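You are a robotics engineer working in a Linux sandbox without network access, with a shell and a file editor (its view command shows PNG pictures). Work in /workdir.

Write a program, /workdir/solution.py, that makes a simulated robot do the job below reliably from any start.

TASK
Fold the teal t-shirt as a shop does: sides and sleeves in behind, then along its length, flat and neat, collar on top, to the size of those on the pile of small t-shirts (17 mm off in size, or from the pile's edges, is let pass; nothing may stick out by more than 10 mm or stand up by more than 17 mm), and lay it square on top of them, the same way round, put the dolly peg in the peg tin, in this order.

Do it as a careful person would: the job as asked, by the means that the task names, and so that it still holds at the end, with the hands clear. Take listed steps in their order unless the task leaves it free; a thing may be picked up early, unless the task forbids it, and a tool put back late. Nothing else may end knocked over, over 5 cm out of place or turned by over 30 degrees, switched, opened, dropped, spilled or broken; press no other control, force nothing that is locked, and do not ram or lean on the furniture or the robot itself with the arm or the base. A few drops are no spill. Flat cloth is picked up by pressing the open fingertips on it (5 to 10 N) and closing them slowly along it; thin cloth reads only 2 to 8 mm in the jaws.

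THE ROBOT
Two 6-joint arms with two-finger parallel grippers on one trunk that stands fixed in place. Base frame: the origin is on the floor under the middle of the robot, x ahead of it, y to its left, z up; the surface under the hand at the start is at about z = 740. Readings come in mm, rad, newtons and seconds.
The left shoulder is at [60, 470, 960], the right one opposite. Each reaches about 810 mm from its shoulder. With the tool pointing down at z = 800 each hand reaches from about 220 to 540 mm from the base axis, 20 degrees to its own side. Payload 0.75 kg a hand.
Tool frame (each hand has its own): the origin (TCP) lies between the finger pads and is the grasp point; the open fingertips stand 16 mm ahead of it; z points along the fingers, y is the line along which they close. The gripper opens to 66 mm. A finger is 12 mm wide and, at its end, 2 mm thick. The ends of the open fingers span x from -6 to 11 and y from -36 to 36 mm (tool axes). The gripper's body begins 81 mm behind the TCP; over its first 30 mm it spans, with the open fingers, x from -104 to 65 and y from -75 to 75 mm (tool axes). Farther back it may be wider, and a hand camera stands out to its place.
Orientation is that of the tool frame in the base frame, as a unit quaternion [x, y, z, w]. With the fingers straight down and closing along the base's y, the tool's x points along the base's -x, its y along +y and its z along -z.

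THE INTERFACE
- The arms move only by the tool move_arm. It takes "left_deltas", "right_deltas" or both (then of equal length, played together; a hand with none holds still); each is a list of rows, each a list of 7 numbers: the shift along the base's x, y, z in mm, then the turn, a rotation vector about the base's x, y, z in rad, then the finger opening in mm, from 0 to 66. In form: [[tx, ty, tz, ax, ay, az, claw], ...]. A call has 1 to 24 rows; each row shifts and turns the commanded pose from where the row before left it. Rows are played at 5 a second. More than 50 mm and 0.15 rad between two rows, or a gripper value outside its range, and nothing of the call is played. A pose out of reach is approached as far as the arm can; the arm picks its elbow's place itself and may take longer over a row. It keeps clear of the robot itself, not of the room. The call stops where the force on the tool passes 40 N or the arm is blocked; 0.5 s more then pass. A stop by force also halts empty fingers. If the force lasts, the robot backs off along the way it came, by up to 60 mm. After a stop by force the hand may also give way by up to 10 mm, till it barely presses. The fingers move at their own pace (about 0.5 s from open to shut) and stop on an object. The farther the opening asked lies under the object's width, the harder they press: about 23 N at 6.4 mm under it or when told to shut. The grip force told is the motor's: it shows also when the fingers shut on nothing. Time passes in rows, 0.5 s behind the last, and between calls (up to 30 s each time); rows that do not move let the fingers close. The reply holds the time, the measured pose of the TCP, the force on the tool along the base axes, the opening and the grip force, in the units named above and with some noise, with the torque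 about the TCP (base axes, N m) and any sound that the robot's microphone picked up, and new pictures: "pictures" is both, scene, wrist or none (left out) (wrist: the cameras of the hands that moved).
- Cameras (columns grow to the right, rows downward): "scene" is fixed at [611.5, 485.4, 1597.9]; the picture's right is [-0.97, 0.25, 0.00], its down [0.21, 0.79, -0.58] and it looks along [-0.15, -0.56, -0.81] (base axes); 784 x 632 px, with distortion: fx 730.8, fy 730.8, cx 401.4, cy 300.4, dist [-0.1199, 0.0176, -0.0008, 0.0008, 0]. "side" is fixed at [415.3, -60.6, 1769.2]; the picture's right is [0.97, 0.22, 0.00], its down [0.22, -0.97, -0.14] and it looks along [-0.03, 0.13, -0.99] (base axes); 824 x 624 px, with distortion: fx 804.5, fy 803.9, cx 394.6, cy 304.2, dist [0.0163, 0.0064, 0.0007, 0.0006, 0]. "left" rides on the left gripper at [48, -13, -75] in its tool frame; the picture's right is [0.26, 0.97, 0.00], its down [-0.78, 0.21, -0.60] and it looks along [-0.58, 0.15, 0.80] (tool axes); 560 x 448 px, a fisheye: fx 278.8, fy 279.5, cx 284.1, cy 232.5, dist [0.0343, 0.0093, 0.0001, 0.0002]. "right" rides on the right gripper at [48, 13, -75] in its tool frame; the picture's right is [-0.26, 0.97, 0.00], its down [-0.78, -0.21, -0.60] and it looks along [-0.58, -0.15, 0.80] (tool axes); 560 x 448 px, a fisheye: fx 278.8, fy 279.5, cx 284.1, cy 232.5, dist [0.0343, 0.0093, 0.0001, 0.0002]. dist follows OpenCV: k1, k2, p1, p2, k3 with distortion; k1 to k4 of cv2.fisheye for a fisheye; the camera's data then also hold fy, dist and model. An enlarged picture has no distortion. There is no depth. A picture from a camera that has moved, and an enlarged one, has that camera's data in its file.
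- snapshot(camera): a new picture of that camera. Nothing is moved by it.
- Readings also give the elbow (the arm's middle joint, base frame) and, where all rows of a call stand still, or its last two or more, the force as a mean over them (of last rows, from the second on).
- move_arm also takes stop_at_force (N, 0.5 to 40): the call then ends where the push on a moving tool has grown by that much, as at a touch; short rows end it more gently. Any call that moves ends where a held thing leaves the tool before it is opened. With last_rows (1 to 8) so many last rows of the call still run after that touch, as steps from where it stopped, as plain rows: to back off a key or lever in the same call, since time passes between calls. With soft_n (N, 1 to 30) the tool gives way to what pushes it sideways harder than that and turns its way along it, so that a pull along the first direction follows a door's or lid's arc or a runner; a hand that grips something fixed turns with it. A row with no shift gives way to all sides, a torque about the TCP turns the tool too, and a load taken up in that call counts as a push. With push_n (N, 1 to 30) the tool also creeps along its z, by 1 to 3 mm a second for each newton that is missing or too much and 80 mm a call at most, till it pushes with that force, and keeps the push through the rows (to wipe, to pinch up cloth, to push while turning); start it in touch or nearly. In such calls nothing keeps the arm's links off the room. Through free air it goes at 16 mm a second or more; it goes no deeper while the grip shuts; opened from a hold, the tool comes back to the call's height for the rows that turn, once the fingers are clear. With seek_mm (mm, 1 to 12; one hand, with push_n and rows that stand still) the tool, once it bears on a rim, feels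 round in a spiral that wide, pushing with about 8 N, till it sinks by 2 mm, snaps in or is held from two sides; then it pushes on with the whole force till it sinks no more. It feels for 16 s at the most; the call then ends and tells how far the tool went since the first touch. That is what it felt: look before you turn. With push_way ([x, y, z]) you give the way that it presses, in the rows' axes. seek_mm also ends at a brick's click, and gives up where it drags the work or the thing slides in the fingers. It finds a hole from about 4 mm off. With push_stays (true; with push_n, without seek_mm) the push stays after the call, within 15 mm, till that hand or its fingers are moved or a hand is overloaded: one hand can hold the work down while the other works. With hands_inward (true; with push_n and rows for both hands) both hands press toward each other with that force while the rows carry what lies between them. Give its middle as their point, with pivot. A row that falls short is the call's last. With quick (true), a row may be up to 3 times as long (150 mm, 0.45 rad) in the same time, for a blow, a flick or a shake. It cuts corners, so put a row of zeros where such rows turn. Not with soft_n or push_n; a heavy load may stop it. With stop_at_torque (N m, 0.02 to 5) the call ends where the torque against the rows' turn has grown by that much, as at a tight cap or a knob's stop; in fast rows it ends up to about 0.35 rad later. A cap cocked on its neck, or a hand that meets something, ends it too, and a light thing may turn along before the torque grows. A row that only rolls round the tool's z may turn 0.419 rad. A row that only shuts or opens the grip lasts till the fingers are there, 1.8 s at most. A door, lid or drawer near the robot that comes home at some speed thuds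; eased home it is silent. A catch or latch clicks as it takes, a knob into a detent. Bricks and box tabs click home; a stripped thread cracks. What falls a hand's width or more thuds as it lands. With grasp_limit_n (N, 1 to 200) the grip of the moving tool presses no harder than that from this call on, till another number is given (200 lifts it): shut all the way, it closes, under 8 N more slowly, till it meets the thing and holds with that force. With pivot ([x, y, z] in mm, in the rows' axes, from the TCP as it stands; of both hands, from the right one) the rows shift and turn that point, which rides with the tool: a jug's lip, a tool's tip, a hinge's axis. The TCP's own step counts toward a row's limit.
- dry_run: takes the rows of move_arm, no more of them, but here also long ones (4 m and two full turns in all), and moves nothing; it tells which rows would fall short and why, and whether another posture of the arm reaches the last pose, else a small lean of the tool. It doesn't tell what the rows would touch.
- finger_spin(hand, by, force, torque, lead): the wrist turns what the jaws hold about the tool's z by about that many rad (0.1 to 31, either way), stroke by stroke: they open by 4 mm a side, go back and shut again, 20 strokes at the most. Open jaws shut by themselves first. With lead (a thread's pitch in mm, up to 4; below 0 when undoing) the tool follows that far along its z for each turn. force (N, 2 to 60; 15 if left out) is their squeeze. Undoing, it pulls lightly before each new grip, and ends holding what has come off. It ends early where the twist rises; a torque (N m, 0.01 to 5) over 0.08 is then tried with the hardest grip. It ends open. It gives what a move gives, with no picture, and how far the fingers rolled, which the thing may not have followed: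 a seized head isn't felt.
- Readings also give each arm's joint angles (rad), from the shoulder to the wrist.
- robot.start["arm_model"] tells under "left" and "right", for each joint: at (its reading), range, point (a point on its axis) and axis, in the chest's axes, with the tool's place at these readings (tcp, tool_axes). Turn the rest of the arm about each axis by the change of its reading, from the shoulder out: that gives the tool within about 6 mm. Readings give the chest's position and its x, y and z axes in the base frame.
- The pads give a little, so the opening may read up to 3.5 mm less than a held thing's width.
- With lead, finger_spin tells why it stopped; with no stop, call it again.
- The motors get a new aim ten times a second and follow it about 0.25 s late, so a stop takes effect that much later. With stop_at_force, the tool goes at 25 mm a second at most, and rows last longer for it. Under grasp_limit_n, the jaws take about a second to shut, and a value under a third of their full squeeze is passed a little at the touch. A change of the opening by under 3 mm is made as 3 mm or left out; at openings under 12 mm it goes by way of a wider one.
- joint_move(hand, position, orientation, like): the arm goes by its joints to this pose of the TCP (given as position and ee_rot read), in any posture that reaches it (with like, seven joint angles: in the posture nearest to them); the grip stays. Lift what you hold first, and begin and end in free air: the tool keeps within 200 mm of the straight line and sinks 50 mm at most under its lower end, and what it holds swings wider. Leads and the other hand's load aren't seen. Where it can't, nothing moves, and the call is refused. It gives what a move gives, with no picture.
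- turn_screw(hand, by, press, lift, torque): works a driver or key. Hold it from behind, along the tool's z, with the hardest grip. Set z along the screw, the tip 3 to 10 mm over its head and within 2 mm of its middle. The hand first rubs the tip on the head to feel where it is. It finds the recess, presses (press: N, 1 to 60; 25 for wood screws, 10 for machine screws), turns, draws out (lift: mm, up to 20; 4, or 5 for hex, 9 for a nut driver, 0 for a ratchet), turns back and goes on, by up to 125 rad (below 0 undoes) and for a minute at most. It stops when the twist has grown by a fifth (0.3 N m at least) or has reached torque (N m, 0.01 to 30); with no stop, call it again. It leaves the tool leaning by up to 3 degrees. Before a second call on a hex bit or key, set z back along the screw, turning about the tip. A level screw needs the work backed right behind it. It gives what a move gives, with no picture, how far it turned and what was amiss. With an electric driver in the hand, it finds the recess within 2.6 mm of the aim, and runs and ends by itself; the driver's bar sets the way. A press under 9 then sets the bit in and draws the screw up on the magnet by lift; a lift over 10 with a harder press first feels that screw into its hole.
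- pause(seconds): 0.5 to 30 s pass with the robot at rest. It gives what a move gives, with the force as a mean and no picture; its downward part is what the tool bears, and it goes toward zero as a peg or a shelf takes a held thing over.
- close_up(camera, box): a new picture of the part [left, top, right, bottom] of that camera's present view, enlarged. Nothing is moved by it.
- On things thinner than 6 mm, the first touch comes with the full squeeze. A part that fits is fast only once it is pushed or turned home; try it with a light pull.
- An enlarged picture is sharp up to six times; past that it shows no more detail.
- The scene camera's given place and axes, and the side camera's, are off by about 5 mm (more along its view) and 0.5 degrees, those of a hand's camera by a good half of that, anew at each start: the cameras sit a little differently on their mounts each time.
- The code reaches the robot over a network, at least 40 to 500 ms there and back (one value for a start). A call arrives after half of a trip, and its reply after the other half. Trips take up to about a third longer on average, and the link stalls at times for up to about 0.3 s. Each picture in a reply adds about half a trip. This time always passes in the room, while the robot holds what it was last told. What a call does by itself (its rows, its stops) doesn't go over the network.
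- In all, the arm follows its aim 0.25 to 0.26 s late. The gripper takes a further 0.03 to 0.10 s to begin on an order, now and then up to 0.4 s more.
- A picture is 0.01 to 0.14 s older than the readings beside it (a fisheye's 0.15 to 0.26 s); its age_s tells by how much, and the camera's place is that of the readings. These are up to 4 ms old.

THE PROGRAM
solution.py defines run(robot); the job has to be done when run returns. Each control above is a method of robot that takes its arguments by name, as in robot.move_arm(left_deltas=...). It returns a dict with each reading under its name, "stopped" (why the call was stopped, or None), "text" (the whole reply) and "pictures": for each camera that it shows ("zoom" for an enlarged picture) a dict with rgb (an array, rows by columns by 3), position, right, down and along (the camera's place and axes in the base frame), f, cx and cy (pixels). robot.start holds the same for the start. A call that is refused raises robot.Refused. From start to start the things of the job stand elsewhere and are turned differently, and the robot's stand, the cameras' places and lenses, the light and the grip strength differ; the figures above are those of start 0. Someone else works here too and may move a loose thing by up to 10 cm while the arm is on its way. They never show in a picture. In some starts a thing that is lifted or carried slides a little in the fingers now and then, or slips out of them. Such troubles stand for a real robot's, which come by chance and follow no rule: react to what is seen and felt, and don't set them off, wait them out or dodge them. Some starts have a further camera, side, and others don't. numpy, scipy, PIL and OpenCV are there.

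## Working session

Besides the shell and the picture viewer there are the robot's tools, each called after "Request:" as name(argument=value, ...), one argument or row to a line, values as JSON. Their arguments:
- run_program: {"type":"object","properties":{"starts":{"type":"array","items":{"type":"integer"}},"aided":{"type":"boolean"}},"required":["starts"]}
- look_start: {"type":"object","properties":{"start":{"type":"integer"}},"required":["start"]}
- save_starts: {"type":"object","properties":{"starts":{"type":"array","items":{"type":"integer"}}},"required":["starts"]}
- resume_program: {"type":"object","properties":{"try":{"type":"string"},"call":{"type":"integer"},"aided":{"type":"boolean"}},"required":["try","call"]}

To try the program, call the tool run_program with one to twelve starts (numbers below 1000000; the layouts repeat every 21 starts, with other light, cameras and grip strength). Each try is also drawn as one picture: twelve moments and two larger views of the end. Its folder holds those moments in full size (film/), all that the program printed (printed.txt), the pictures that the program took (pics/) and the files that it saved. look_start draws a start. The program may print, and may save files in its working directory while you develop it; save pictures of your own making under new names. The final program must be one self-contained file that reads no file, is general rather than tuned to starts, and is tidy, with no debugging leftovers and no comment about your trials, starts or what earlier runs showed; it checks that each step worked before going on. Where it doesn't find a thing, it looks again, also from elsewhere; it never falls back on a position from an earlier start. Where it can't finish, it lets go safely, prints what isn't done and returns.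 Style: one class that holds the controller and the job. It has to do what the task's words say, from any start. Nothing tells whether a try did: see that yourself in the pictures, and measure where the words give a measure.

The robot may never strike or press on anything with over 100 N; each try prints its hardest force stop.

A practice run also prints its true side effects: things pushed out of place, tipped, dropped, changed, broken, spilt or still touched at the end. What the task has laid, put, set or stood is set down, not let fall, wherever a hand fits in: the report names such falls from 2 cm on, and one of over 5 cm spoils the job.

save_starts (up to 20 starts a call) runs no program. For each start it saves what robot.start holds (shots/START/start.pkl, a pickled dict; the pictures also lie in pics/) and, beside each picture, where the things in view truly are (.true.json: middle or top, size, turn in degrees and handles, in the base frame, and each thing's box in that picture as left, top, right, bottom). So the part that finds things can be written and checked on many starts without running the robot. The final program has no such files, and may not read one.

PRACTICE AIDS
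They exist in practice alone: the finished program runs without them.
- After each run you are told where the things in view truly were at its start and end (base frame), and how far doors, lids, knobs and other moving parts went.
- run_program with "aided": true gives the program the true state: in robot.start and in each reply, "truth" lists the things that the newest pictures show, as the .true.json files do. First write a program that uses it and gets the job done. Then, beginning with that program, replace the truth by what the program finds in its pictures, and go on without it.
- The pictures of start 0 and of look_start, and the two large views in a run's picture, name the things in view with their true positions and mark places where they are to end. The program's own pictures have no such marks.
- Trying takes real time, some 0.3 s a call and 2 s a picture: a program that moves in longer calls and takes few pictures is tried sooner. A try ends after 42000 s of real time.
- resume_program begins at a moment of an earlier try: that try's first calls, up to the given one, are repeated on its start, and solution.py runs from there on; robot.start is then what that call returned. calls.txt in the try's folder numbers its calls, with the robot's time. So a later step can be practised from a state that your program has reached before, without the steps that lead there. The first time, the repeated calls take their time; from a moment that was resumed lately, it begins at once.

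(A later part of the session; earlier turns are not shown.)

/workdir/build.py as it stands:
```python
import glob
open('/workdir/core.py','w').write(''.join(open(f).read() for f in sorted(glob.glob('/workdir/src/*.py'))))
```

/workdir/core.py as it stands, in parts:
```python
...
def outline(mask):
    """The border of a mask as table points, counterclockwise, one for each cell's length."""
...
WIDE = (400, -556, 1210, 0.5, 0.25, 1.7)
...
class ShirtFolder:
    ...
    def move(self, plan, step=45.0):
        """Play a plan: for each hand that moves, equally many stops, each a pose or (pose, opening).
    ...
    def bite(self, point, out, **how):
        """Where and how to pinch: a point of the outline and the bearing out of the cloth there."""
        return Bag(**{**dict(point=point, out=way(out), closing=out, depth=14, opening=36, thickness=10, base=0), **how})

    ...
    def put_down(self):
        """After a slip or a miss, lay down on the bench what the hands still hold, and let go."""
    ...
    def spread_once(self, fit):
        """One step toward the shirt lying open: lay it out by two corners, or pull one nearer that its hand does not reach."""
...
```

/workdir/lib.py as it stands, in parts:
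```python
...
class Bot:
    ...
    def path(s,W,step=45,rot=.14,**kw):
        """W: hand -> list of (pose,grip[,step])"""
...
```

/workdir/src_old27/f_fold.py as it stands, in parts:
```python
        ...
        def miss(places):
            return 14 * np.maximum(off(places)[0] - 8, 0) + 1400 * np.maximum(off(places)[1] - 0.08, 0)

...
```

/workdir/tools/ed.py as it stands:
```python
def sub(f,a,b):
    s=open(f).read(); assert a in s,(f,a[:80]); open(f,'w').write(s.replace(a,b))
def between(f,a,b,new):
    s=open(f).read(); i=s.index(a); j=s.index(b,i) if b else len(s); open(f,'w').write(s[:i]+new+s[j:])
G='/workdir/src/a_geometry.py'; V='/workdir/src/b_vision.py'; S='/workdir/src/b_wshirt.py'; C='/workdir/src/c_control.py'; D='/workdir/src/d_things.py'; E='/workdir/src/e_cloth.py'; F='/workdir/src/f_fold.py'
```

```bash
cd /workdir; cat src/c_control.py src/e_cloth.py
```

```text
# Poses of the right hand (the left one mirrors them): out of the way, and three that overlook the table.
REST = (300, -470, 1080, 0, 0, 0)
ACROSS = (460, -215, 1160, 0.8, 0.43, 2.0)
OVER = (378, -185, 1140, 0.5, 0.1, -1.45)
WIDE = (400, -556, 1210, 0.5, 0.25, 1.7)
# Close looks at the solid things: distance, and heading off the arm's own.
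CLOSE_LOOKS = {"tin": ((230, 0.0),), "peg": ((200, 0.9), (110, 0.0)), "pile": ((340, 0.8), (340, 0.0))}
# Where they can be gripped (place in their own frame, the jaws' lie, a penalty), and what the jaws then read.
GRASPS = {"peg": [(0, 0, 2, 0, 0)],
          "tin": [(x, y, 28, 0, abs(x) / 150) for x in (-35, 0, 35) for y in (-49, 49)]
          + [(x, y, 28, np.pi / 2, 0.4 + abs(y) / 100) for x in (-74, 74) for y in (-22, 0, 22)]}
GRIPPED = {"peg": (8, 19), "tin": (0.6, 7)}
# Where the peg fits into the tin: how far beside its middle, and how much turned.
BERTHS = [(0, 0), (0, -0.3), (0, 0.3), (0, -0.6), (0, 0.6), (-18, 0), (18, 0)]
# The height from which the shirt hangs free, and the one at which it is let go.
HANG, LOW = 440.0, 8.0
# A fold: how far outside the wanted edge its crease is aimed, at the sleeve, at the hem's corner, and across the shirt.
SLEEVE_CREASE, CORNER_CREASE, CROSS_CREASE = 12.0, 4.0, 14.0
# How far ahead the folded shirt is taken up; the jaws reach so far over its edge, so far from its collar end.
PICK_DISTANCE, SCOOP, SCOOP_FROM_COLLAR = 490.0, 36.0, 104.0
# The fingertips' way up from that edge (y, height, tilt), and their way over the pile (x, y, height, tilt, twist):
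# they sweep the hanging shirt across it, which tucks the free sleeve under, and then lay it back over that sleeve.
LIFT = [(40, 22, 0.45), (54, 50, 0.1), (81, 85, 0), (116, 135, 0), (96, 270, 0)]
APPROACH = (0, 170, 214, -0.2, 0)
SWEEP = [(-9, -60, 204, -0.2, 0.11), (-15, -128, 172, -0.2, 0.11)]
LAY_BACK = [(-5, -109, 130, -0.4, 0.11), (6, -45, 99, -0.9, 0.04), (3, 20, 58, -1.2, -0.04), (0, 62, 15, -1.25, -0.06),
            (0, 52, 13, -1.25, -0.06)]
# Where the shirt on the pile is stretched by opening the fingers on it, and where it is patted flat.
STRETCHES = [(0, -62), (0, -25), (0, 45), (0, -66)]
PATS = [(x, side * y) for x, side, ys in ((66, 1, 5), (30, -1, 4), (-2, 1, 5), (-38, -1, 4), (-72, 1, 5))
        for y in 35 * (np.arange(ys) - (ys - 1) / 2)]
# How often the shirt is laid on the pile at most.
LAY_ATTEMPTS = 3
# Under this area the shirt is a heap; over so many cells of its print, it lies face up.
HEAP_AREA, DUCK_CELLS = 55000, 30
# What must be clear for the folding, about the middle of the hem.
WORK_AREA = mirrored([(-70, 0), (-70, 250), (320, 270), (440, 150), (460, 0)])


class Unfinished(Exception):
    """A step of the job could not be done."""


class ShirtFolder:
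    """The controller and the job."""

    def __init__(self, robot):
        self.robot, self.reply = robot, robot.start
        # What the calibration finds. A hand: six joint offsets, then the turn and shift of its camera.
        self.errors = {"left": np.zeros(12), "right": np.zeros(12), "scene": np.zeros(6), "side": np.zeros(6)}
        self.white, self.things, self.homes, self.arms = {}, {}, {}, {}
        self.room, self.cloth, self.bench = None, None, vec(300, 0, 0)
        self.last_held = np.zeros((2, 2))
        for hand in HANDS:
            self.arms[hand] = Bag(grip=66, floor=TABLE + 4)
            self.take_stock(hand, [self.own(hand, REST)])

    # ---- Readings

    def measured(self, hand):
        return vec(*self.reply[hand + "_position"]), Rotation.from_quat(self.reply[hand + "_ee_rot"]).as_matrix()

    def joints(self, hand):
        return arm_joints(hand, *self.measured(hand))

    def gap(self, hand):
        return self.reply[hand + "_finger_gap"]

    def tip(self, hand):
        """Where the fingertips truly are."""
        tcp, axes = arm_chain(hand, self.joints(hand) + self.errors[hand][:6])[:2]
        return tcp + FINGERTIP * axes[:, 2]

    def actual(self, hand, like):
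        """The pose that the hand is in, with the roll and the slant of the pose like."""
        axes = self.measured(hand)[1] @ turn(1, like[6]) @ turn(2, -like[5])
        tip = self.tip(hand)
        heading = like[3] + wrap(bearing(axes[:, 1]) - np.pi / 2 - like[3])
        return make_pose(tip, heading, np.arctan2(axes[:2, 2] @ way(heading), -axes[2, 2]), *like[5:])

    # ---- Motion

    @staticmethod
    def between(hand, start, goal, share):
        """A pose on the way; leaning otherwise, or drawn in, where it would be out of reach."""
        pose = start + (goal - start) * share
        for extra in sorted(np.arange(-6, 15) * np.copysign(0.04, np.cos(pose[3] - outward(hand, pose))), key=abs):
            leaning = pose + make_pose((0, 0, 0), tilt=extra)
            if share == 1 or reachable(hand, leaning, 0.3):
                return leaning
        tcp, axes = tool_frame(pose)
        stretch = tcp - WRIST * axes[:, 2] - SHOULDER[hand]
        return pose - make_pose(unit(stretch) * max(norm(stretch) - 597, 0))

    def aim(self, hand, pose):
        """The command that brings the hand to a pose, allowing for sag and friction."""
        arm = self.arms[hand]
        q = arm_joints(hand, *tool_frame(pose)) - self.errors[hand][:6]
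        arm.going = np.clip(arm.going + (q - arm.q) / 0.004, -1, 1)
        arm.q = q
        lead = q + joint_lag(hand, q, arm.going)
        lead[2] = max(lead[2], 0.16)
        return arm_chain(hand, lead)[:2]

    def move(self, plan, step=45.0):
        """Play a plan: for each hand that moves, equally many stops, each a pose or (pose, opening).

        A pose of None stays where the hand is. Returns whether the whole plan was played.
        """
        stops = {hand: [s if isinstance(s, tuple) else (s, None) for s in plan[hand]] for hand in plan}
        rows = {hand: [] for hand in plan}
        for leg in zip(*stops.values()):
            start = {hand: self.arms[hand].pose for hand in plan}
            goal = {hand: start[hand] if pose is None else pose for hand, (pose, _) in zip(plan, leg)}
            grips = {hand: (self.arms[hand].grip, self.arms[hand].grip if grip is None else grip)
                     for hand, (_, grip) in zip(plan, leg)}
            count = max(max(norm((goal[h] - start[h])[:3]) / step, norm((goal[h] - start[h])[3:]) / 0.13) for h in plan)
            for share in np.linspace(0, 1, max(2, int(np.ceil(count)) + 1))[1:]:
                poses = {hand: self.between(hand, start[hand], goal[hand], share) for hand in plan}
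                shifts = {}
                for hand, pose in poses.items():
                    arm = self.arms[hand]
                    tcp, axes = self.aim(hand, pose)
                    shifts[hand] = np.r_[tcp - arm.command[0], Rotation.from_matrix(axes @ arm.command[1].T).as_rotvec()]
                    arm.command, arm.pose, arm.grip = (tcp, axes), pose, grips[hand][1]
                parts = max(1, *(int(np.ceil(max(norm(s[:3]) / 49.5, norm(s[3:]) / 0.149))) for s in shifts.values()))
                for hand, shift in shifts.items():
                    arm = Bag(**vars(self.arms[hand]))
                    rows[hand] += [Bag(deltas=[*map(float, shift / parts), float(arm.grip)], arm=arm, whole=parts == 1)] * parts
        total = len(rows[next(iter(plan))])
        size = int(np.ceil(total / np.ceil(total / 24)))
        return all(self.play({hand: rows[hand][first:first + size] for hand in plan}) for first in range(0, total, size))

    def play(self, rows):
        """Send one call's rows. Returns whether all were played; if not, keeps track of where they ended."""
        self.reply = self.robot.move_arm(**{hand + "_deltas": [row.deltas for row in rows[hand]] for hand in rows})
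        cut = re.search(r"out of reach.*?row (\d+)", self.reply["text"])
        if not (self.reply["stopped"] or "out of reach" in self.reply["text"]):
            return True
        for hand in rows:
            last = rows[hand][:int(cut[1])][-1] if cut and not self.reply["stopped"] else None
            short = re.search(hand + r" hand out of reach(?:.*short by ([\d.]+) mm and ([\d.]+) rad)?", self.reply["text"])
            if last and last.whole and (not short or (short[1] and float(short[1]) <= 8 and float(short[2]) < 0.04)):
                self.arms[hand] = Bag(**{**vars(last.arm), "doubt": 5.0})
            else:
                self.take_stock(hand, [row.arm.pose for row in rows[hand]])
        return False

    def take_stock(self, hand, poses):
        """Guess the command from the readings, as after a move along these poses that was cut short."""
        arm = self.arms[hand]
        arm.pose = self.actual(hand, min(poses, key=lambda p: norm(p[:3] - self.tip(hand))))
        arm.q, arm.going, arm.doubt = self.joints(hand), np.zeros(6), 5.0
        arm.command = arm_chain(hand, arm.q + joint_lag(hand, arm.q, arm.going))[:2]

    def learn(self, hand):
        """In free air, how far the hand is off tells where its command truly is."""
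        arm = self.arms[hand]
        share = arm.doubt / (arm.doubt + 1)
        (tcp, axes), (meant, meant_axes) = self.measured(hand), arm_chain(hand, arm.q)[:2]
        twist = Rotation.from_matrix(axes @ meant_axes.T) ** share
        arm.command = arm.command[0] + share * (tcp - meant), twist.as_matrix() @ arm.command[1]
        arm.doubt = share + 0.02

    # ---- Cameras

    def view(self, name, picture=None):
        """A picture with its camera's data and its colour masks."""
        if picture is None:
            picture = self.robot.snapshot(camera=name)["pictures"][name]
        u, _, v = np.linalg.svd(np.column_stack([picture["right"], picture["down"], picture["along"]]))
        view = Bag(name=name, rgb=picture["rgb"], given=(vec(*picture["position"]), u @ v),
                   focal=vec(picture["f"], picture.get("fy", picture["f"])), centre=vec(picture["cx"], picture["cy"]),
                   fisheye=picture.get("model") == "fisheye", dist=vec(*picture.get("dist", [0] * 5)))
        free = np.zeros(view.rgb.shape[:2], np.uint8)
        free[2:-2, 2:-2] = 1
        if name in HANDS:
            tcp, axes = self.measured(name)
            view.q = self.joints(name)
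            view.position, view.axes = view.given
            view.given = (view.position - tcp) @ axes, axes.T @ view.axes
            free &= cv2.circle(np.zeros_like(free), np.int32(view.centre).tolist(), 310, 1, -1)
            for side in (1, -1):
                finger = (FINGER + vec(0, self.gap(name) / 2, 0)) * vec(1, side, 1)
                edges = np.linspace(finger[:, None], finger[None], 6).reshape(-1, 3)
                cv2.fillConvexPoly(free, cv2.convexHull(np.int32(project(view, tcp + edges @ axes.T))), 0)
            free = cv2.erode(free, np.ones((7, 7)))
        self.orient(view, self.errors)
        for hand in set(HANDS) - {name}:
            middles, radii = arm_balls(hand, *self.measured(hand))
            for pixel, size in zip(project(view, middles), 1.35 * radii / norm(middles - view.position)):
                cv2.circle(free, np.int32(pixel).tolist(), int(size * view.focal[0]), 0, -1)
        view.free = free > 0
        if name not in self.white:
            self.white[name] = self.table_colour(view)
        view.masks = colour_masks(view.rgb, self.white[name])
        return view

    @staticmethod
    def table_colour(view):
        rgb = view.rgb[view.free].astype(float)
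        high, low = rgb.max(1), rgb.min(1)
        pale = (high > 0.7 * np.percentile(high, 95)) & (high - low < 0.3 * high)
        return np.median(rgb[pale], axis=0)

    @staticmethod
    def orient(view, errors):
        """Set a view's true place and axes from the calibration."""
        error, (position, axes) = errors[view.name], view.given
        position, axes = position + error[-3:], axes @ cv2.Rodrigues(error[-6:-3].copy())[0]
        if view.name in HANDS:
            tcp, tool = arm_chain(view.name, view.q + error[:6])[:2]
            position, axes = tcp + tool @ position, tool @ axes
        view.position, view.axes = position, axes

    def calibrate(self, views):
        """Find the errors of arms and cameras, and the solid things' places, from how all views agree."""
        found = {name: agreeing([s for view in views for s in sightings(view, name)], 70) for name in THINGS}
        rough = {name: max(group, key=lambda s: (s.whole, s.seen[1].mean())).at for name, group in found.items() if group}
        found = {name: [s for s in found[name] if s.whole] for name in rough}
        spread = np.r_[np.tile(np.r_[0.02, 0.025, 0.025, 0.045, 0.04, 0.045, [0.005] * 3, [2.0] * 3], 2),
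                       np.tile(np.r_[[0.007] * 3, [4.0] * 3], 2)]

        def unpack(x):
            errors = dict(zip(self.errors, np.split(x[:36] * spread, (12, 24, 30))))
            return errors, dict(zip(found, x[36:].reshape(-1, 3) * vec(10, 10, 0.1)))

        def misfit(x):
            errors, places = unpack(x)
            for view in views:
                self.orient(view, errors)
            misses = [sighting_error(s, name, places[name]) for name in found for s in found[name]]
            return np.concatenate([x[:36], 0.05 * (x - start)[36:], *misses])

        start = np.concatenate([np.zeros(36), *(at / vec(10, 10, 0.1) for at in rough.values())])
        fit = least_squares(misfit, start, loss="soft_l1", max_nfev=40, diff_step=1e-4)
        fit = least_squares(misfit, fit.x, loss="cauchy", f_scale=1.5, max_nfev=20, diff_step=1e-4)
        misfit(fit.x)
        self.errors, self.things = unpack(fit.x)

    # ---- Handling cloth

    def look_at_shirt(self, height=4.0):
        """Map the shirt's outline at a height over the table, from more places where some of it is hidden."""
        views = []
        for pose in (ACROSS, OVER, WIDE):
            views += self.look_from({hand: self.own(hand, pose) for hand in HANDS})
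            if pose is ACROSS:
                views += [self.view(name) for name in self.robot.start["pictures"] if name not in HANDS]
            cloth = cloth_map(views, TABLE + height)
            if cloth and (cloth.hidden < 0.015 or pose is WIDE):
                flat = height > 4 or cloth.area > HEAP_AREA
                self.cloth = cloth_map(views, TABLE + height, carve=3) if flat else cloth
                return self.cloth
        raise Unfinished("the teal t-shirt is not in sight")

    def bite(self, point, out, **how):
        """Where and how to pinch: a point of the outline and the bearing out of the cloth there."""
        return Bag(**{**dict(point=point, out=way(out), closing=out, depth=14, opening=36, thickness=10, base=0), **how})

    def edge_bite(self, at, toward, within=(-np.inf, np.inf), **how):
        """A bite at the outline's farthest point toward an angle of a frame, on the table and within a stretch of its x."""
        local = unplace(self.cloth.outline, at)
        beyond = abs(local[:, 0] - np.clip(local[:, 0], *within)) + np.maximum(2 - sample(self.room, self.cloth.outline), 0)
        reach = local @ way(toward) - 50 * beyond
        near = norm(local - local[reach.argmax()]) < 25
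        return self.bite(self.cloth.outline[near & (reach > reach.max() - 2)].mean(0), at[2] + toward, **how)

    def pinch_poses(self, bites):
        """The poses for bites, or None if one is out of reach or too near the pile."""
        likes, tips = {}, {}
        for hand, bite in bites.items():
            if not bite.base and (abs(unplace(bite.point, self.things["pile"])) < PILE_SIZE / 2 + 15).all():
                return None
            home = outward(hand, bite.point)
            likes[hand] = home + wrap(bite.closing + np.pi / 2 - home, np.pi), 0.1
            tips[hand] = vec(*(bite.point - bite.depth * bite.out), self.arms[hand].floor + bite.base)
        poses = poses_at(tips, likes)
        for pose in (poses or {}).values():
            pose[:2] += 3 * way(pose[3])
        return poses

    def edge_shift(self, view, bite):
        """How far the cloth's edge about a bite lies from the map's in a close view."""
        patch, z = bite.point + GRID[:56, :56] - GRID[28, 28], TABLE + 0.6 * bite.thickness
        seen = from_above(view, view.free & (view.masks.teal | ~view.masks.dark), z, patch) > 0.99
        seen &= norm(patch - bite.point) < 50
        cloth = from_above(view, view.masks.teal, z, patch)[seen]
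        shifts = [vec(*shift) for shift in product(np.arange(-16, 17, 2), repeat=2)]
        return min(shifts, key=lambda s: abs(sample(self.cloth.mask, patch[seen] - s) - cloth).sum() + 0.25 * s @ s)

    def pinch(self, bites):
        """Press the open fingertips on the cloth and close them. Returns whether every hand holds cloth.

        Each bite then tells where the cloth lay that is now at the jaws (held), and that in the map (mapped).
        """
        poses = self.pinch_poses(bites)
        if poses is None or not self.travel({h: pose + raised(34 + bites[h].thickness) for h, pose in poses.items()}, 36):
            return False
        shifts = {hand: self.edge_shift(self.view(hand), bite) if bite.depth else vec(0, 0) for hand, bite in bites.items()}
        for hand, pose in poses.items():
            pose[:2] += shifts[hand]
        self.move({h: [(pose + raised(12 + bites[h].thickness), bites[h].opening), pose - raised(4)]
                   for h, pose in poses.items()}, step=15)
        for _ in range(4):
            deeper = {}
            for hand in poses:
                reach = norm(self.tip(hand)[:2] - SHOULDER[hand][:2])
                push = self.reply[hand + "_wrist_force"][2] - 2000 / reach
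                if push < 4.0 and self.arms[hand].pose[2] > TABLE + bites[hand].base - 22:
                    deeper[hand] = [self.arms[hand].pose - raised((8.5 - push) * reach ** 2 / 400e3)]
            if not deeper or not self.move(deeper):
                break
        for hand, bite in bites.items():
            bite.held = self.tip(hand)[:2] - 0.28 * bite.opening * bite.out
            bite.mapped = bite.held - shifts[hand]
        self.move({hand: [(None, 0)] for hand in poses})
        for hand, bite in bites.items():
            arm = self.arms[hand]
            arm.pinched = arm.pose[3:5].copy()
            if bite.thickness <= 10:
                arm.floor = np.clip(self.tip(hand)[2], TABLE - 2, min(TABLE + 8, arm.floor + 3))
        return self.holds(poses)

    def holds(self, hands):
        return all(self.arms[hand].grip == 0 and self.gap(hand) > 0.8 for hand in hands)

    def lead(self, tracks, spin=0.0, step=45.0):
        """Lead held cloth along tracks (x, y, height over the table), turning the hands by spin on the way.

        Points out of reach are drawn in. Returns whether the cloth is still held at the end.
        """
        hands = list(tracks)
        last = np.array([self.arms[hand].pose for hand in hands])
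        points = [last[:, :3]]
        for stop in zip(*tracks.values()):
            goal = np.array([point + vec(0, 0, self.arms[hand].floor) for hand, point in zip(hands, stop)])
            points += list(np.linspace(points[-1], goal, int(norm(goal - points[-1]).max() / (2 * step)) + 2)[1:])
        stops = []
        for tips in points[1:]:
            for hand in hands:
                self.arms[hand].pinched[0] += spin / (len(points) - 1)
            likes = {hand: (self.arms[hand].pinched + pose[3:5]) / 2 for hand, pose in zip(hands, last)}
            for _ in range(40):
                poses = poses_at(dict(zip(hands, tips)), likes)
                if poses:
                    break
                tips = tips + [vec(*way(outward(hand, tip)), 0) * (-4 if tip[0] > 285 else 4) for hand, tip in zip(hands, tips)]
            else:
                return False
            last = np.array([poses[hand] for hand in hands])
            stops.append(last)
        for _ in range(3):
            arrived = self.move(dict(zip(hands, zip(*stops))), step)
            if arrived or not self.holds(hands):
                return arrived and self.holds(hands)
            passed = np.argmin([norm(stop[0, :3] - self.tip(hands[0])) for stop in stops])
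            stops = stops[min(passed + 1, len(stops) - 1):]
        return False

    def release(self, strokes, opening=26):
        """Open, and stroke each hand's pinch flat on the way out."""
        plan = {}
        for hand, stroke in strokes.items():
            pose = self.arms[hand].pose
            out = next((option.pose for share in np.linspace(1, 0.2, 5)
                        for option in pose_options(hand, pose[:3] + share * vec(*stroke, 0), *pose[3:5])), pose)
            plan[hand] = [(None, opening), out, out + raised(50)]
        self.move(plan, step=22)

    def pull_taut(self):
        """Draw the hands apart till the cloth holds them back. Returns half the span at which it is just taut."""
        left, right = (self.arms[hand].pose[:3] - vec(0, 0, self.arms[hand].floor) for hand in HANDS)
        half = norm(left - right) / 2
        slack = min(2 * half - norm(self.tip("left") - self.tip("right")), 4)
        while half < 225:
            half += 12
            if not self.lead({hand: [(left + right) / 2 + SIDE[hand] * half * unit(left - right)] for hand in HANDS}):
                break
            apart = norm(self.tip("left") - self.tip("right"))
            if 2 * half - apart > slack + 10:
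                return (apart + slack) / 2
        return half

    def put_down(self):
        """After a slip or a miss, lay down on the bench what the hands still hold, and let go."""
        holding = [hand for hand in HANDS if self.holds([hand])]
        height = max([self.tip(hand)[2] - TABLE for hand in holding], default=0)
        if height > 150:
            for hand in set(HANDS) - set(holding):
                self.move({hand: [self.arms[hand].pose + raised(30), self.own(hand, REST)]})
            half = norm(self.tip("left") - self.tip("right")) / 2 - 10 if len(holding) == 2 else 0
            self.lead({hand: [place(vec(x, SIDE[hand] * half, z), self.bench) for x, z in ((300, HANG), (40, 60), (40, 14))]
                       for hand in holding})
        elif height > 35:
            self.lead({hand: [vec(*self.tip(hand)[:2], 25)] for hand in holding})
        shut = [hand for hand in HANDS if self.arms[hand].grip == 0]
        if shut:
            self.release({hand: vec(0, 0) for hand in shut})

    # ---- Spreading the shirt

    def lay(self, bites, away):
        """Take the shirt by two points, let it hang, pull it taut, and lay it out on the bench, toward the robot or away."""
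        if not self.pinch(bites):
            return False
        end, travel = (self.bench + vec(410, 0, np.pi), 390) if away else (self.bench, 440)
        left, right = bites["left"].held, bites["right"].held
        spin, half = wrap(np.pi / 2 - bearing(left - right)), max(norm(left - right) / 2 - 6, 85)
        middles = np.linspace(vec(*(left + right) / 2, 50), place(vec(0.65 * travel, 0, HANG), end), 6)
        spans = half * way(np.linspace(np.pi / 2 - spin, np.pi / 2, 6))
        if not self.lead({hand: middles + SIDE[hand] * np.c_[spans, np.zeros(6)] for hand in HANDS}, spin):
            return False

        def abreast(*stops):
            return {hand: [place(vec(x, 0, z), end) + vec(0, SIDE[hand] * half, 0) for x, z in stops] for hand in HANDS}

        half = self.pull_taut() + 2
        far = next((x for x in np.arange(travel, 0, -8) if poses_at(
            {hand: track[0] + vec(0, 0, TABLE + 4) for hand, track in abreast((x, HANG - 25)).items()},
            {hand: (0, 1.3) for hand in HANDS})), 0)
        if not (self.holds(HANDS) and self.lead(abreast((far - 25, HANG), (far, HANG - 35), (far - 15, 375), (45, 45)))):
            return False
        half -= 4
        if not self.lead(abreast((18, LOW)), step=20):
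            return False
        self.last_held = np.array([self.tip(hand)[:2] for hand in HANDS])
        self.release({hand: -25 * way(end[2]) for hand in HANDS})
        return True

    def drag(self, hand, bite, goal):
        """Pull the shirt over the table by one point."""
        if not (self.pinch({hand: bite}) and self.lead({hand: [vec(*bite.held, 22), vec(*goal, 22), vec(*goal, 10)]})):
            return False
        self.release({hand: vec(0, 0)})
        return True

    def corner_bites(self, pair):
        """Bites at two corners for the left and the right hand; across the tips of a heap."""
        bites = {hand: self.bite(corner.point, bearing(corner.out)) for hand, corner in zip(HANDS, pair)}
        for bite in bites.values():
            if self.cloth.area < HEAP_AREA:
                bite.depth, bite.opening, bite.closing, bite.thickness = 19, 50, bite.closing + np.pi / 2, 20
        return bites

    def holds_to_try(self, fit):
        """Corners for the left and the right hand, and whether to lay the shirt away from the robot by them; best first.

        A heap is taken by its tips. An open shirt is taken by its hem, or by a side where it has to be turned first.
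        """
        heap, face_up = self.cloth.area < HEAP_AREA, len(self.cloth.duck) > DUCK_CELLS

        def rank(edge):
            if heap:
                return -edge.length - 60 * sum(end.sharp for end in edge.ends)
            return edge.doubt + 30 * sum(norm(self.last_held - end.point).min() < 70 for end in edge.ends)

        found = [(edge.ends, edge.doubt < 2.3 and not heap) for edge in sorted(edges(self.cloth), key=rank) if edge.length > 170]
        known = fit.overlap > 0.775
        if known:
            ring = [self.edge_bite(fit.at, *corner) for corner in RING]
            found = [((ring[i], ring[j]), i + j == 5) for i, j in ((2, 3), (1, 2), (3, 4), (0, 2), (3, 5))] + found
            found[1:5] = sorted(found[1:5], key=lambda side: not self.pinch_poses(self.corner_bites(left_first(side[0]))))
        for ends, hem in found:
            askew = abs(wrap(bearing(ends[0].point - ends[1].point) - np.pi / 2))
            if not hem:
                yield left_first(ends), heap or (askew < np.pi / 2) == face_up
            elif abs(askew - np.pi * face_up) < 1.85:
                yield ends[::-1] if face_up else ends, False
            elif not known:
                yield left_first(ends), False

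    def spread_once(self, fit):
        """One step toward the shirt lying open: lay it out by two corners, or pull one nearer that its hand does not reach."""
        cloth = self.cloth
        for pair, away in self.holds_to_try(fit):
            bites = self.corner_bites(pair)
            if self.pinch_poses(bites):
                return self.lay(bites, away)
            reaching = {hand: [h for h in HANDS if self.pinch_poses({h: bite})] for hand, bite in bites.items()}
            for hand, bite in bites.items():
                toward = SHOULDER[hand][:2] - bite.point
                goal = np.maximum(bite.point + unit(toward) * max(norm(toward) - 665, 50), (self.bench[0] + 50, -np.inf))
                hidden = fit.overlap > 0.775 and sample(cloth.depth, goal[None])[0] > 30
                if all(reaching.values()) and hand not in reaching[hand] and not hidden:
                    return self.drag(reaching[hand][0], bite, goal)
        hand, point = min(product(HANDS, cloth.outline), key=lambda choice: norm(choice[1] - SHOULDER[choice[0]][:2]))
        bite = self.bite(point, bearing(point - cloth.centre), depth=22, opening=54)
        return self.drag(hand, bite, point + place(vec(150, 0), self.bench) - cloth.centre)

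    def fetch(self):
        """Lift the shirt from on or beside the pile, and lay it down on the bench."""
        on_pile = depth_in(draw(place(FOLDED, self.things["pile"])))
        top = cloth_map(self.cloth.views, PILE_TOP + 10) or self.cloth
        room, base = np.minimum(top.depth, on_pile), PILE_TOP - TABLE
        if room.max() < 30:
            room, base = np.minimum(self.cloth.depth, -on_pile - 30), 0
        spots = GRID[room > min(room.max() - 3, 34)]
        point = spots[norm(spots - SHOULDER["right"][:2]).argmin()]
        bite = self.bite(point, outward("right", point) + np.pi / 2, depth=0, opening=54, thickness=25, base=base)
        if self.pinch({"right": bite}):
            self.lead({"right": [vec(*point, HANG), vec(*place(vec(200, 0), self.bench), HANG)]})
        self.put_down()

    def spread(self):
        """Get the shirt to lie flat on the bench, face down, its hem toward the robot. Returns its frame."""
        lays = 0
        for _ in range(20):
            cloth = self.look_at_shirt()
            if cloth.mask[draw(place(FOLDED * 1.25, self.things["pile"]))].any() and cloth.area < HEAP_AREA * 1.5:
                self.fetch()
                continue
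            fit = best_lie(cloth)
            if norm(fit.at[:2] - self.bench[:2]) < 60 and abs(fit.at[2]) < 0.2 and len(cloth.duck) <= DUCK_CELLS:
                flat = fit.overlap > max(0.905 - 0.03 * lays, 0.8) and fit.high[0] - fit.low[0] > 392
                if flat and sleeve_area(cloth, fit.at) > 4000 - 1500 * lays:
                    return fit.at
                lays += fit.overlap > 0.8
            if not self.spread_once(fit):
                self.put_down()
        raise Unfinished("the t-shirt could not be spread out")
```

```bash
cd /workdir; cat src/f_fold.py
```

```text
    # ---- Folding

    def fold_over(self, bites):
        """Fold the cloth over: lead each bite in an arch to where its shift ends, and stroke it flat at its landing height."""
        tracks = {}
        for hand, bite in bites.items():
            rise = 0.4 * norm(bite.shift)
            tracks[hand] = [vec(*(bite.held + bite.shift * (1 - np.cos(a)) / 2), rise * np.sin(a) + bite.landing * min(a / 1.5, 1))
                            for a in np.linspace(0, np.pi - np.arcsin(min(24 / rise, 0.8)), 7)[1:]]
        if not self.lead(tracks, step=30):
            return False
        self.release({hand: 30 * unit(bite.shift) for hand, bite in bites.items()}, 40)
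        return True

    def fold_side(self, at, hand, edge, landing):
        """Fold the side and the sleeve at this hand over the back, so that the fold comes to lie on the line edge.

        The other hand takes the hem's corner; where it does not reach, this hand folds one after the other.
        """
        side, other, line = SIDE[hand], HANDS[hand == "left"], self.cloth.outline
        index = norm(line - self.edge_bite(at, side * 1.9, (-50, 60)).point).argmin() - int(side * 10 / CELL)
        for within in ((280, 292), (310, 345)):
            sleeve = self.edge_bite(at, side * 1.7, within, crease=SLEEVE_CREASE, landing=LOW + landing)
            if side * unplace(sleeve.point, at)[1] > HALF_WIDTH + 29:
                break
        corner = self.bite(line[index % len(line)], at[2] + side * 1.7, crease=CORNER_CREASE, landing=LOW + 4)
        together = {hand: sleeve, other: corner}
        for bites in [together] if self.pinch_poses(together) else [{hand: corner}, {hand: sleeve}]:
            if not self.pinch(bites):
                return False
            for bite in bites.values():
                x, y = unplace(bite.mapped, at)
                bite.shift = 2 * (edge(x) + side * bite.crease - y) * way(at[2] + np.pi / 2)
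            if not self.fold_over(bites):
                return False
        return True

    def right_edge(self, at):
        """The line for the second side's fold: along the first, with the collar midway between them."""
        left = side_edge(self.cloth, at, 1, 30, 380)
        at_collar = (left(380) - HALF_FOLDED + neck(self.cloth, at)) / 2 - HALF_FOLDED
        return np.poly1d(np.polyfit((30, 380), (left(30) - 2 * HALF_FOLDED + HEM_TAPER, at_collar), 1))

    def fold_hem(self, strip):
        """Fold the hem up toward the collar, so that the length is that of the shirts on the pile."""
        bites = {hand: self.edge_bite(strip.at, SIDE[hand] * 2.36, (-50, 60), depth=17, opening=44, thickness=18, landing=LOW + 16)
                 for hand in HANDS}
        if not self.pinch(bites):
            return False
        held = {hand: unplace(bite.mapped, strip.at) for hand, bite in bites.items()}
        crease, aside = strip.high[0] - FOLDED_LENGTH - CROSS_CREASE, (held["left"] + held["right"])[1] / 2 - HEM_ASIDE
        for hand, bite in bites.items():
            bite.shift = place(vec(2 * (crease - held[hand][0]), 3 * SIDE[hand] - aside), vec(0, 0, strip.at[2]))
        return self.fold_over(bites)

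    def slide(self, at, goal):
        """Pull the folded shirt over the table to a place, by the corners of its fold."""
        bites = {hand: self.edge_bite(at, SIDE[hand] * 2.36, depth=15, opening=42, thickness=22) for hand in HANDS}
        if not self.pinch(bites):
            return False
        ends = {hand: place(unplace(self.tip(hand)[:2], at), goal) for hand in HANDS}
        if not self.lead({hand: [vec(*self.tip(hand)[:2], 12), vec(*ends[hand], 12)] for hand in HANDS}, goal[2] - at[2], 30):
            return False
        self.release({hand: vec(0, 0) for hand in HANDS})
        return True

    def checked(self, done, shape, at):
        """After a step, how the shirt lies against the shape that it should have now."""
        if not done:
            self.put_down()
        return lie(self.look_at_shirt(14 if shape is FOLDED else 9), shape, at)

    def fold(self, at):
        """Fold the spread shirt and bring it near. Returns how it lies then, or None if a fold went wrong."""
        for hand, shape, landing in (("left", HALF_DONE, 6), ("right", STRIP, 14)):
            edge = np.poly1d([HALF_FOLDED + 6]) if hand == "left" else self.right_edge(at)
            for _ in range(3):
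                fit = self.checked(self.fold_side(at, hand, edge, landing), shape, at)
                if max(fit.low[1] * SIDE[hand], fit.high[1] * SIDE[hand]) < 190:
                    break
            if fit.overlap < 0.75 or (shape is STRIP and fit.high[1] - fit.low[1] > 224):
                return None
            at = fit.at
        for _ in range(3):
            strip = squared(self.cloth, at, 200, 380)
            fit = self.checked(self.fold_hem(strip), FOLDED, vec(*place(vec(strip.high[0] - 110, 0), strip.at), strip.at[2]))
            if fit.high[0] - fit.low[0] < 370:
                break
        slant = self.way_onto(vec(*self.things["pile"][:2], wrap(self.things["pile"][2], np.pi))).slant
        near = vec(PICK_DISTANCE, self.bench[1] - 20, max(slant - 0.2, 0))
        for _ in range(4):
            if fit.overlap < 0.65:
                return None
            if norm(fit.at[:2] - near[:2]) < 35:
                return squared(self.cloth, fit.at, -85, 65)
            done = self.slide(fit.at, near)
            fit = self.checked(done, FOLDED, near if done else fit.at)
        return None

    # ---- Stacking

    def over_pile(self):
        """A view of the pile from straight above, or from as near to that as the arm reaches."""
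        pile = self.things["pile"]
        heading = outward("right", pile)
        for back, height in product(range(0, 300, 20), (430, 390, 350, 310)):
            tilt = np.arctan(back / height) + 0.24
            aside = -0.07 / tilt
            pose = make_pose((*(pile[:2] - back * way(heading)), PILE_TOP + height), heading + aside, tilt, CAMERA_DOWN + aside)
            pose[:3] -= tool_frame(pose)[1] @ RIGHT_CAMERA
            if reachable("right", pose, 0.5):
                return self.look_from({"right": pose})[0]
        raise Unfinished("the pile is out of reach")

    def look_at_pile(self):
        """The pile's place, its x toward the collars: the end with the darker neckline."""
        at = self.locate("pile", "right")
        view, z = self.over_pile(), PILE_TOP - 9
        depth = depth_in(ndimage.binary_fill_holes(largest(from_above(view, view.masks.pile, z) > 0.5)))
        shade = from_above(view, view.masks.val, z)
        fits = [settle(depth, border(FOLDED), vec(*at[:2], wrap(at[2] + half))) for half in (0, np.pi)]
        self.things["pile"] = max(fits, key=lambda at: np.mean(
            sample(shade, place(NECKLINE - vec(18, 0), at)) - sample(shade, place(NECKLINE, at))))
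        return self.things["pile"]

    def scoop(self, edge, slant):
        """Slide the right hand's lower finger under the folded shirt, from its corner along the edge, and grip all layers."""
        arm = self.arms["right"]

        def at(x, y, z, opening=62):
            return opened(edge_pose(edge, (x, y, arm.floor + z), 0.82 + 0.13 * opening / 62, -slant), opening)

        if not self.travel({"right": at(-92, -15, 25)}, 62):
            return False
        self.move({"right": [at(-92, -15, -4)]}, step=12)
        arm.floor = np.clip(arm.floor + self.tip("right")[2] - at(0, 0, 0)[2], TABLE - 2, TABLE + 10)
        if self.move({"right": [at(-92, -15, 3), at(-92, 6, 1.5), at(0, SCOOP - 8, 2)]}, step=14):
            self.move({"right": [(at(0, SCOOP - 8 * gap / 62, 2.5, gap), gap) for gap in (46, 32, 18, 0, 0)]}, step=15)
        return self.holds(["right"])

    @staticmethod
    def way_onto(goal):
        """The poses that lay the hanging shirt on a place, with the fingers as little aslant as their reach allows."""
        best = None
        for slant in (0, 0.2, 0.35, 0.5):
            wanted = [edge_pose(goal, (x, y, PILE_TOP + z), *angles, slant) for x, y, z, *angles in SWEEP + LAY_BACK]
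            poses = [in_reach(pose, 30) for pose in wanted]
            cost = 1.5 * slant + (abs(np.subtract(poses, wanted)) @ make_pose((0.05, 0.05, 0), tilt=1)).max()
            if best is None or cost < best.cost:
                best = Bag(cost=cost, slant=slant, sweep=poses[:len(SWEEP)], back=poses[len(SWEEP):])
            if best.cost < 1.5 * (slant + 0.15):
                break
        return best

    def stack(self, folded, pile):
        """Take the folded shirt by its right side, let it hang, and lay it on the pile, turned front up."""
        edge = vec(*place(vec(folded.high[0] - SCOOP_FROM_COLLAR, -folded.width / 2), folded.at), folded.at[2])
        goal = vec(*place(vec((folded.high[0] - folded.low[0]) / 2 + 5 - SCOOP_FROM_COLLAR, 0), pile), pile[2])
        path = self.way_onto(goal)
        if not self.scoop(edge, path.slant):
            return False
        floor, (x, y, z, *angles) = self.arms["right"].floor, APPROACH
        lift = [in_reach(edge_pose(edge, (0, y, floor + z), tilt, -path.slant * tilt / 0.82, path.slant * (1 - tilt / 0.82)), 3000, 0.6)
                for y, z, tilt in LIFT]
        approach = [in_reach(edge_pose(goal, (x, y, PILE_TOP + z), *angles, path.slant), 200)]
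        for poses, step in ((lift, 35), (approach, 48), (path.sweep, 35), (path.back, 25)):
            if not (self.move({"right": poses}, step) and self.holds(["right"])):
                return False
        end = opened(path.back[-1], 28)
        out = [in_reach(end + make_pose(place(shift, vec(0, 0, pile[2]))), 30, 0.3)
               for shift in ((-8, SCOOP + 16, 12), (-8, SCOOP + 22, 90))]
        self.move({"right": [(end, 36), *out]}, step=22)
        return True

    def look_on_pile(self):
        """How the shirt lies on the pile, in the pile's frame; None if it is not face up on it, or the pile has been moved."""
        pile, view = self.things["pile"], self.over_pile()
        cloth = cloth_map([view], PILE_TOP + 14)
        fit = cloth and lie(cloth, FOLDED, pile)
        beside = draw(place(FOLDED * 2, pile)) & ~draw(place(FOLDED * 1.2, pile))
        moved = (from_above(view, view.masks.pile, PILE_TOP - 9)[beside] > 0.5).sum() * CELL ** 2 > 1500
        if moved or not fit or fit.overlap < 0.6 or len(cloth.duck) < 10 * DUCK_CELLS:
            return None
        local = unplace(cloth.outline, pile)
        return Bag(corners=corner_offsets(cloth, fit.at, pile), overlap=fit.overlap, size=fit.high - fit.low,
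                   over=np.r_[-local.min(0), local.max(0)] - np.tile(PILE_SIZE, 2) / 2)

    def touch(self, track, heading):
        """Lead the right hand's fingertips along a track (x, y, height, opening) over the pile's top."""
        tips = place(np.array(track)[:, :3] + vec(0, 0, PILE_TOP), self.things["pile"])
        option = next(pose_options("right", tips[norm(tips - SHOULDER["right"]).argmax()], heading, 0.1), None)
        stops = [(make_pose(tip, *option.pose[3:5]), point[3]) for tip, point in zip(tips, track)] if option else []
        if stops and self.travel({"right": stops[0][0]}, stops[0][1]):
            self.move({"right": stops[1:]}, step=16)

    def stretch(self, lying):
        """Draw out the wrinkle that hanging leaves across the shirt: press the fingers on either side of it and open them."""
        middle = lying.corners.mean(0)
        self.touch([(*(middle + point), z, opening) for point in STRETCHES
                    for z, opening in ((58, 40), (6, 40), (6, 53), (6, 66), (6, 66), (52, 66))], self.things["pile"][2] - np.pi / 2)

    def square_up(self):
        """Stroke the shirt's corners to those of the pile. Returns how it lies then."""
        lying = self.look_on_pile()
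        for _ in range(6):
            stroke = lying and smoothing_stroke(lying.corners)
            if not stroke:
                break
            start, end = stroke
            self.touch([(*start, 53, 24), (*start, 3, 24), (*end, 3, 24), (*end, 60, 24)], outward("right", self.things["pile"]))
            lying = self.look_on_pile()
        return lying

    def made_neat(self):
        """Stretch, square and pat the shirt on the pile. Returns whether its shape, size and edges are then the pile's."""
        lying = self.look_on_pile()
        for _ in range(2):
            if lying:
                self.stretch(lying)
            if not (lying and self.square_up()):
                return False
            self.touch([(*point, z, 36) for point in PATS for z in (47, 1, 47)], self.things["pile"][2] - np.pi / 2)
            lying = self.look_on_pile()
            if lying and lying.overlap > 0.87 and -16 < lying.over.min() and lying.over.max() < 10 and abs(lying.size - PILE_SIZE).max() < 15:
                return True
        return False

    # ---- The job

    def choose_bench(self):
        """The hem's place: best in reach of both hands, the shirt clear of the pile and, but for its corners, on the table."""
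        places = np.array(list(product(np.arange(280.0, 600, 4), np.arange(-200, 201, 4), [0])))
        room = np.minimum(self.room - 10, -depth_in(draw(place(FOLDED, self.things["pile"]))) - 35)
        rim = [(x, y) for x, y in border(SHIRT) if x + HALF_WIDTH - abs(y) > 40]
        lack = np.maximum(-sample(room, place_all(rim, places)).min(1), 0)
        reach = np.max([norm(places[:, :2] + vec(300, 0) - SHOULDER[hand][:2]) for hand in HANDS], axis=0)
        self.bench = places[(reach + 10 * lack).argmin()]

    def fold_and_stack(self):
        """Fold the shirt and lay it on the pile; begin anew where it slips or comes out untidy."""
        self.choose_bench()
        for name in ("tin", "peg"):
            self.clear_away(name)
        laid = 0
        for _ in range(7):
            folded = self.fold(self.spread())
            if folded is None:
                continue
            if not self.stack(folded, self.look_at_pile()):
                self.put_down()
                continue
            if self.made_neat():
                return
            laid += 1
            if laid == LAY_ATTEMPTS:
                raise Unfinished("the t-shirt is on the pile, but not as neatly as asked")
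        raise Unfinished("the t-shirt is not folded and on the pile")

    def stand_clear(self):
        """Lay down what the hands still hold, and take them out of the way."""
        self.put_down()
        self.travel({hand: self.own(hand, REST) for hand in HANDS}, 66)

    def attempt(self, step):
        """Do a step, or say why it is not done. Returns whether it is done."""
        try:
            step()
        except (Unfinished, self.robot.Refused) as trouble:
            print(f"Not done ({step.__name__.replace('_', ' ')}): {trouble}")
            with suppress(self.robot.Refused):
                for hand in HANDS:
                    self.take_stock(hand, [self.arms[hand].pose])
                self.stand_clear()
            return False
        return True

    def run(self):
        if self.attempt(self.survey):
            for step in (self.fold_and_stack, self.put_tin_back, self.put_peg_in_tin, self.stand_clear):
                self.attempt(step)


def run(robot):
    ShirtFolder(robot).run()
```

```bash
cd /workdir; cat > /tmp/e.py <<'EOF'
import sys; sys.path.insert(0,'tools')
from ed import *
sub(C,"# How far ahead the folded","# The hem's end is folded so much narrower, and so far to the left: taking the shirt up draws that layer to the right.\nHEM_TAPER, HEM_ASIDE = 9.0, 9.0\n# How far ahead the folded")
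sub(E,"if cloth and (cloth.hidden < 0.015 or pose is WIDE):","if cloth and (pose is WIDE or (cloth.hidden < 0.015 and abs(cloth.outline[:, 1]).max() < 360)):")
sub(E,"from more places where some of it is hidden.","from more places where it is hidden or far out.")
sub(E,"""        self.move({hand: [(None, 0)] for hand in poses})
""","""        shut = {hand: [(None, 0)] for hand in poses}
        if not self.move(shut):
            self.move(shut)
""")
sub(C,"self.last_held = np.zeros((2, 2))","self.last_held, self.misses = np.zeros((2, 2)), 0")
sub(E,'''"""Bites at two corners for the left and the right hand; across the tips of a heap."""''','''"""Bites at two corners for the left and the right hand: across the tips of a heap, and deeper after a miss."""''')
sub(E,"""bite.closing + np.pi / 2, 20
        return bites""","""bite.closing + np.pi / 2, 20
            bite.depth += 8 * (self.misses % 4)
        return bites""")
sub(E,"""            if not self.spread_once(fit):
                self.put_down()
""","""            self.misses = 0 if self.spread_once(fit) else self.misses + 1
            self.put_down()
""")
EOF
python /tmp/e.py && python build.py && wc -l core.py && cat wrapper.py | head -120; cat tools/summ.sh
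```

```text
1623 core.py
import sys; sys.path.insert(0,'/workdir')
from exp import *
core.LAY_ATTEMPTS=2
T0=time.time()
_once=X.spread_once
def once(s,fit):
    if time.time()-T0>6600: raise Unfinished('dev time limit')
    return _once(s,fit)
X.spread_once=once
def job(F):
    F.survey(); F.attempt(F.fold_and_stack)
    inspect(F,'end',vec(*F.things['pile'][:2],815))
    for s in(F.put_tin_back,F.put_peg_in_tin): F.attempt(s)
    F.stand_clear()
def run(robot): launch(robot,X,job)
for r in "$@"; do echo "$r"; grep -E '^FIT|^STACK|^TIDY|^LAYBY|^DRAG|^LYING' $r/out.txt | python -c "
import sys,re
o=[];on=False;k=0
for l in sys.stdin:
    if l.startswith('LYING'): k+=1; last=l.strip()[l.find('over'):]
    elif l.startswith('FIT'):
        if on: continue
        n=re.findall(r'-?\d+\.?\d*',l)
        o.append(f\"{n[3][1:4]}:{float(n[8]):.0f}x{float(n[9]):.0f}\"+(f's{float(n[10])/1000:.1f}' if len(n)>10 else ''))
    elif l.startswith('STACK'): on='True' in l; k=0; o.append('S'+l.split()[1][0])
    elif l.startswith('TIDY'): on=False; o.append(f'\n      TIDY {l.split()[1]} looks={k} {last}\n   ')
    else: o.append(l[0])
print('   ',' '.join(o).rstrip())"; grep REPORT $r/out.txt | tail -1 | cut -c1-170; grep -E 'Traceback' -A12 $r/out.txt | tail -4; done
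```

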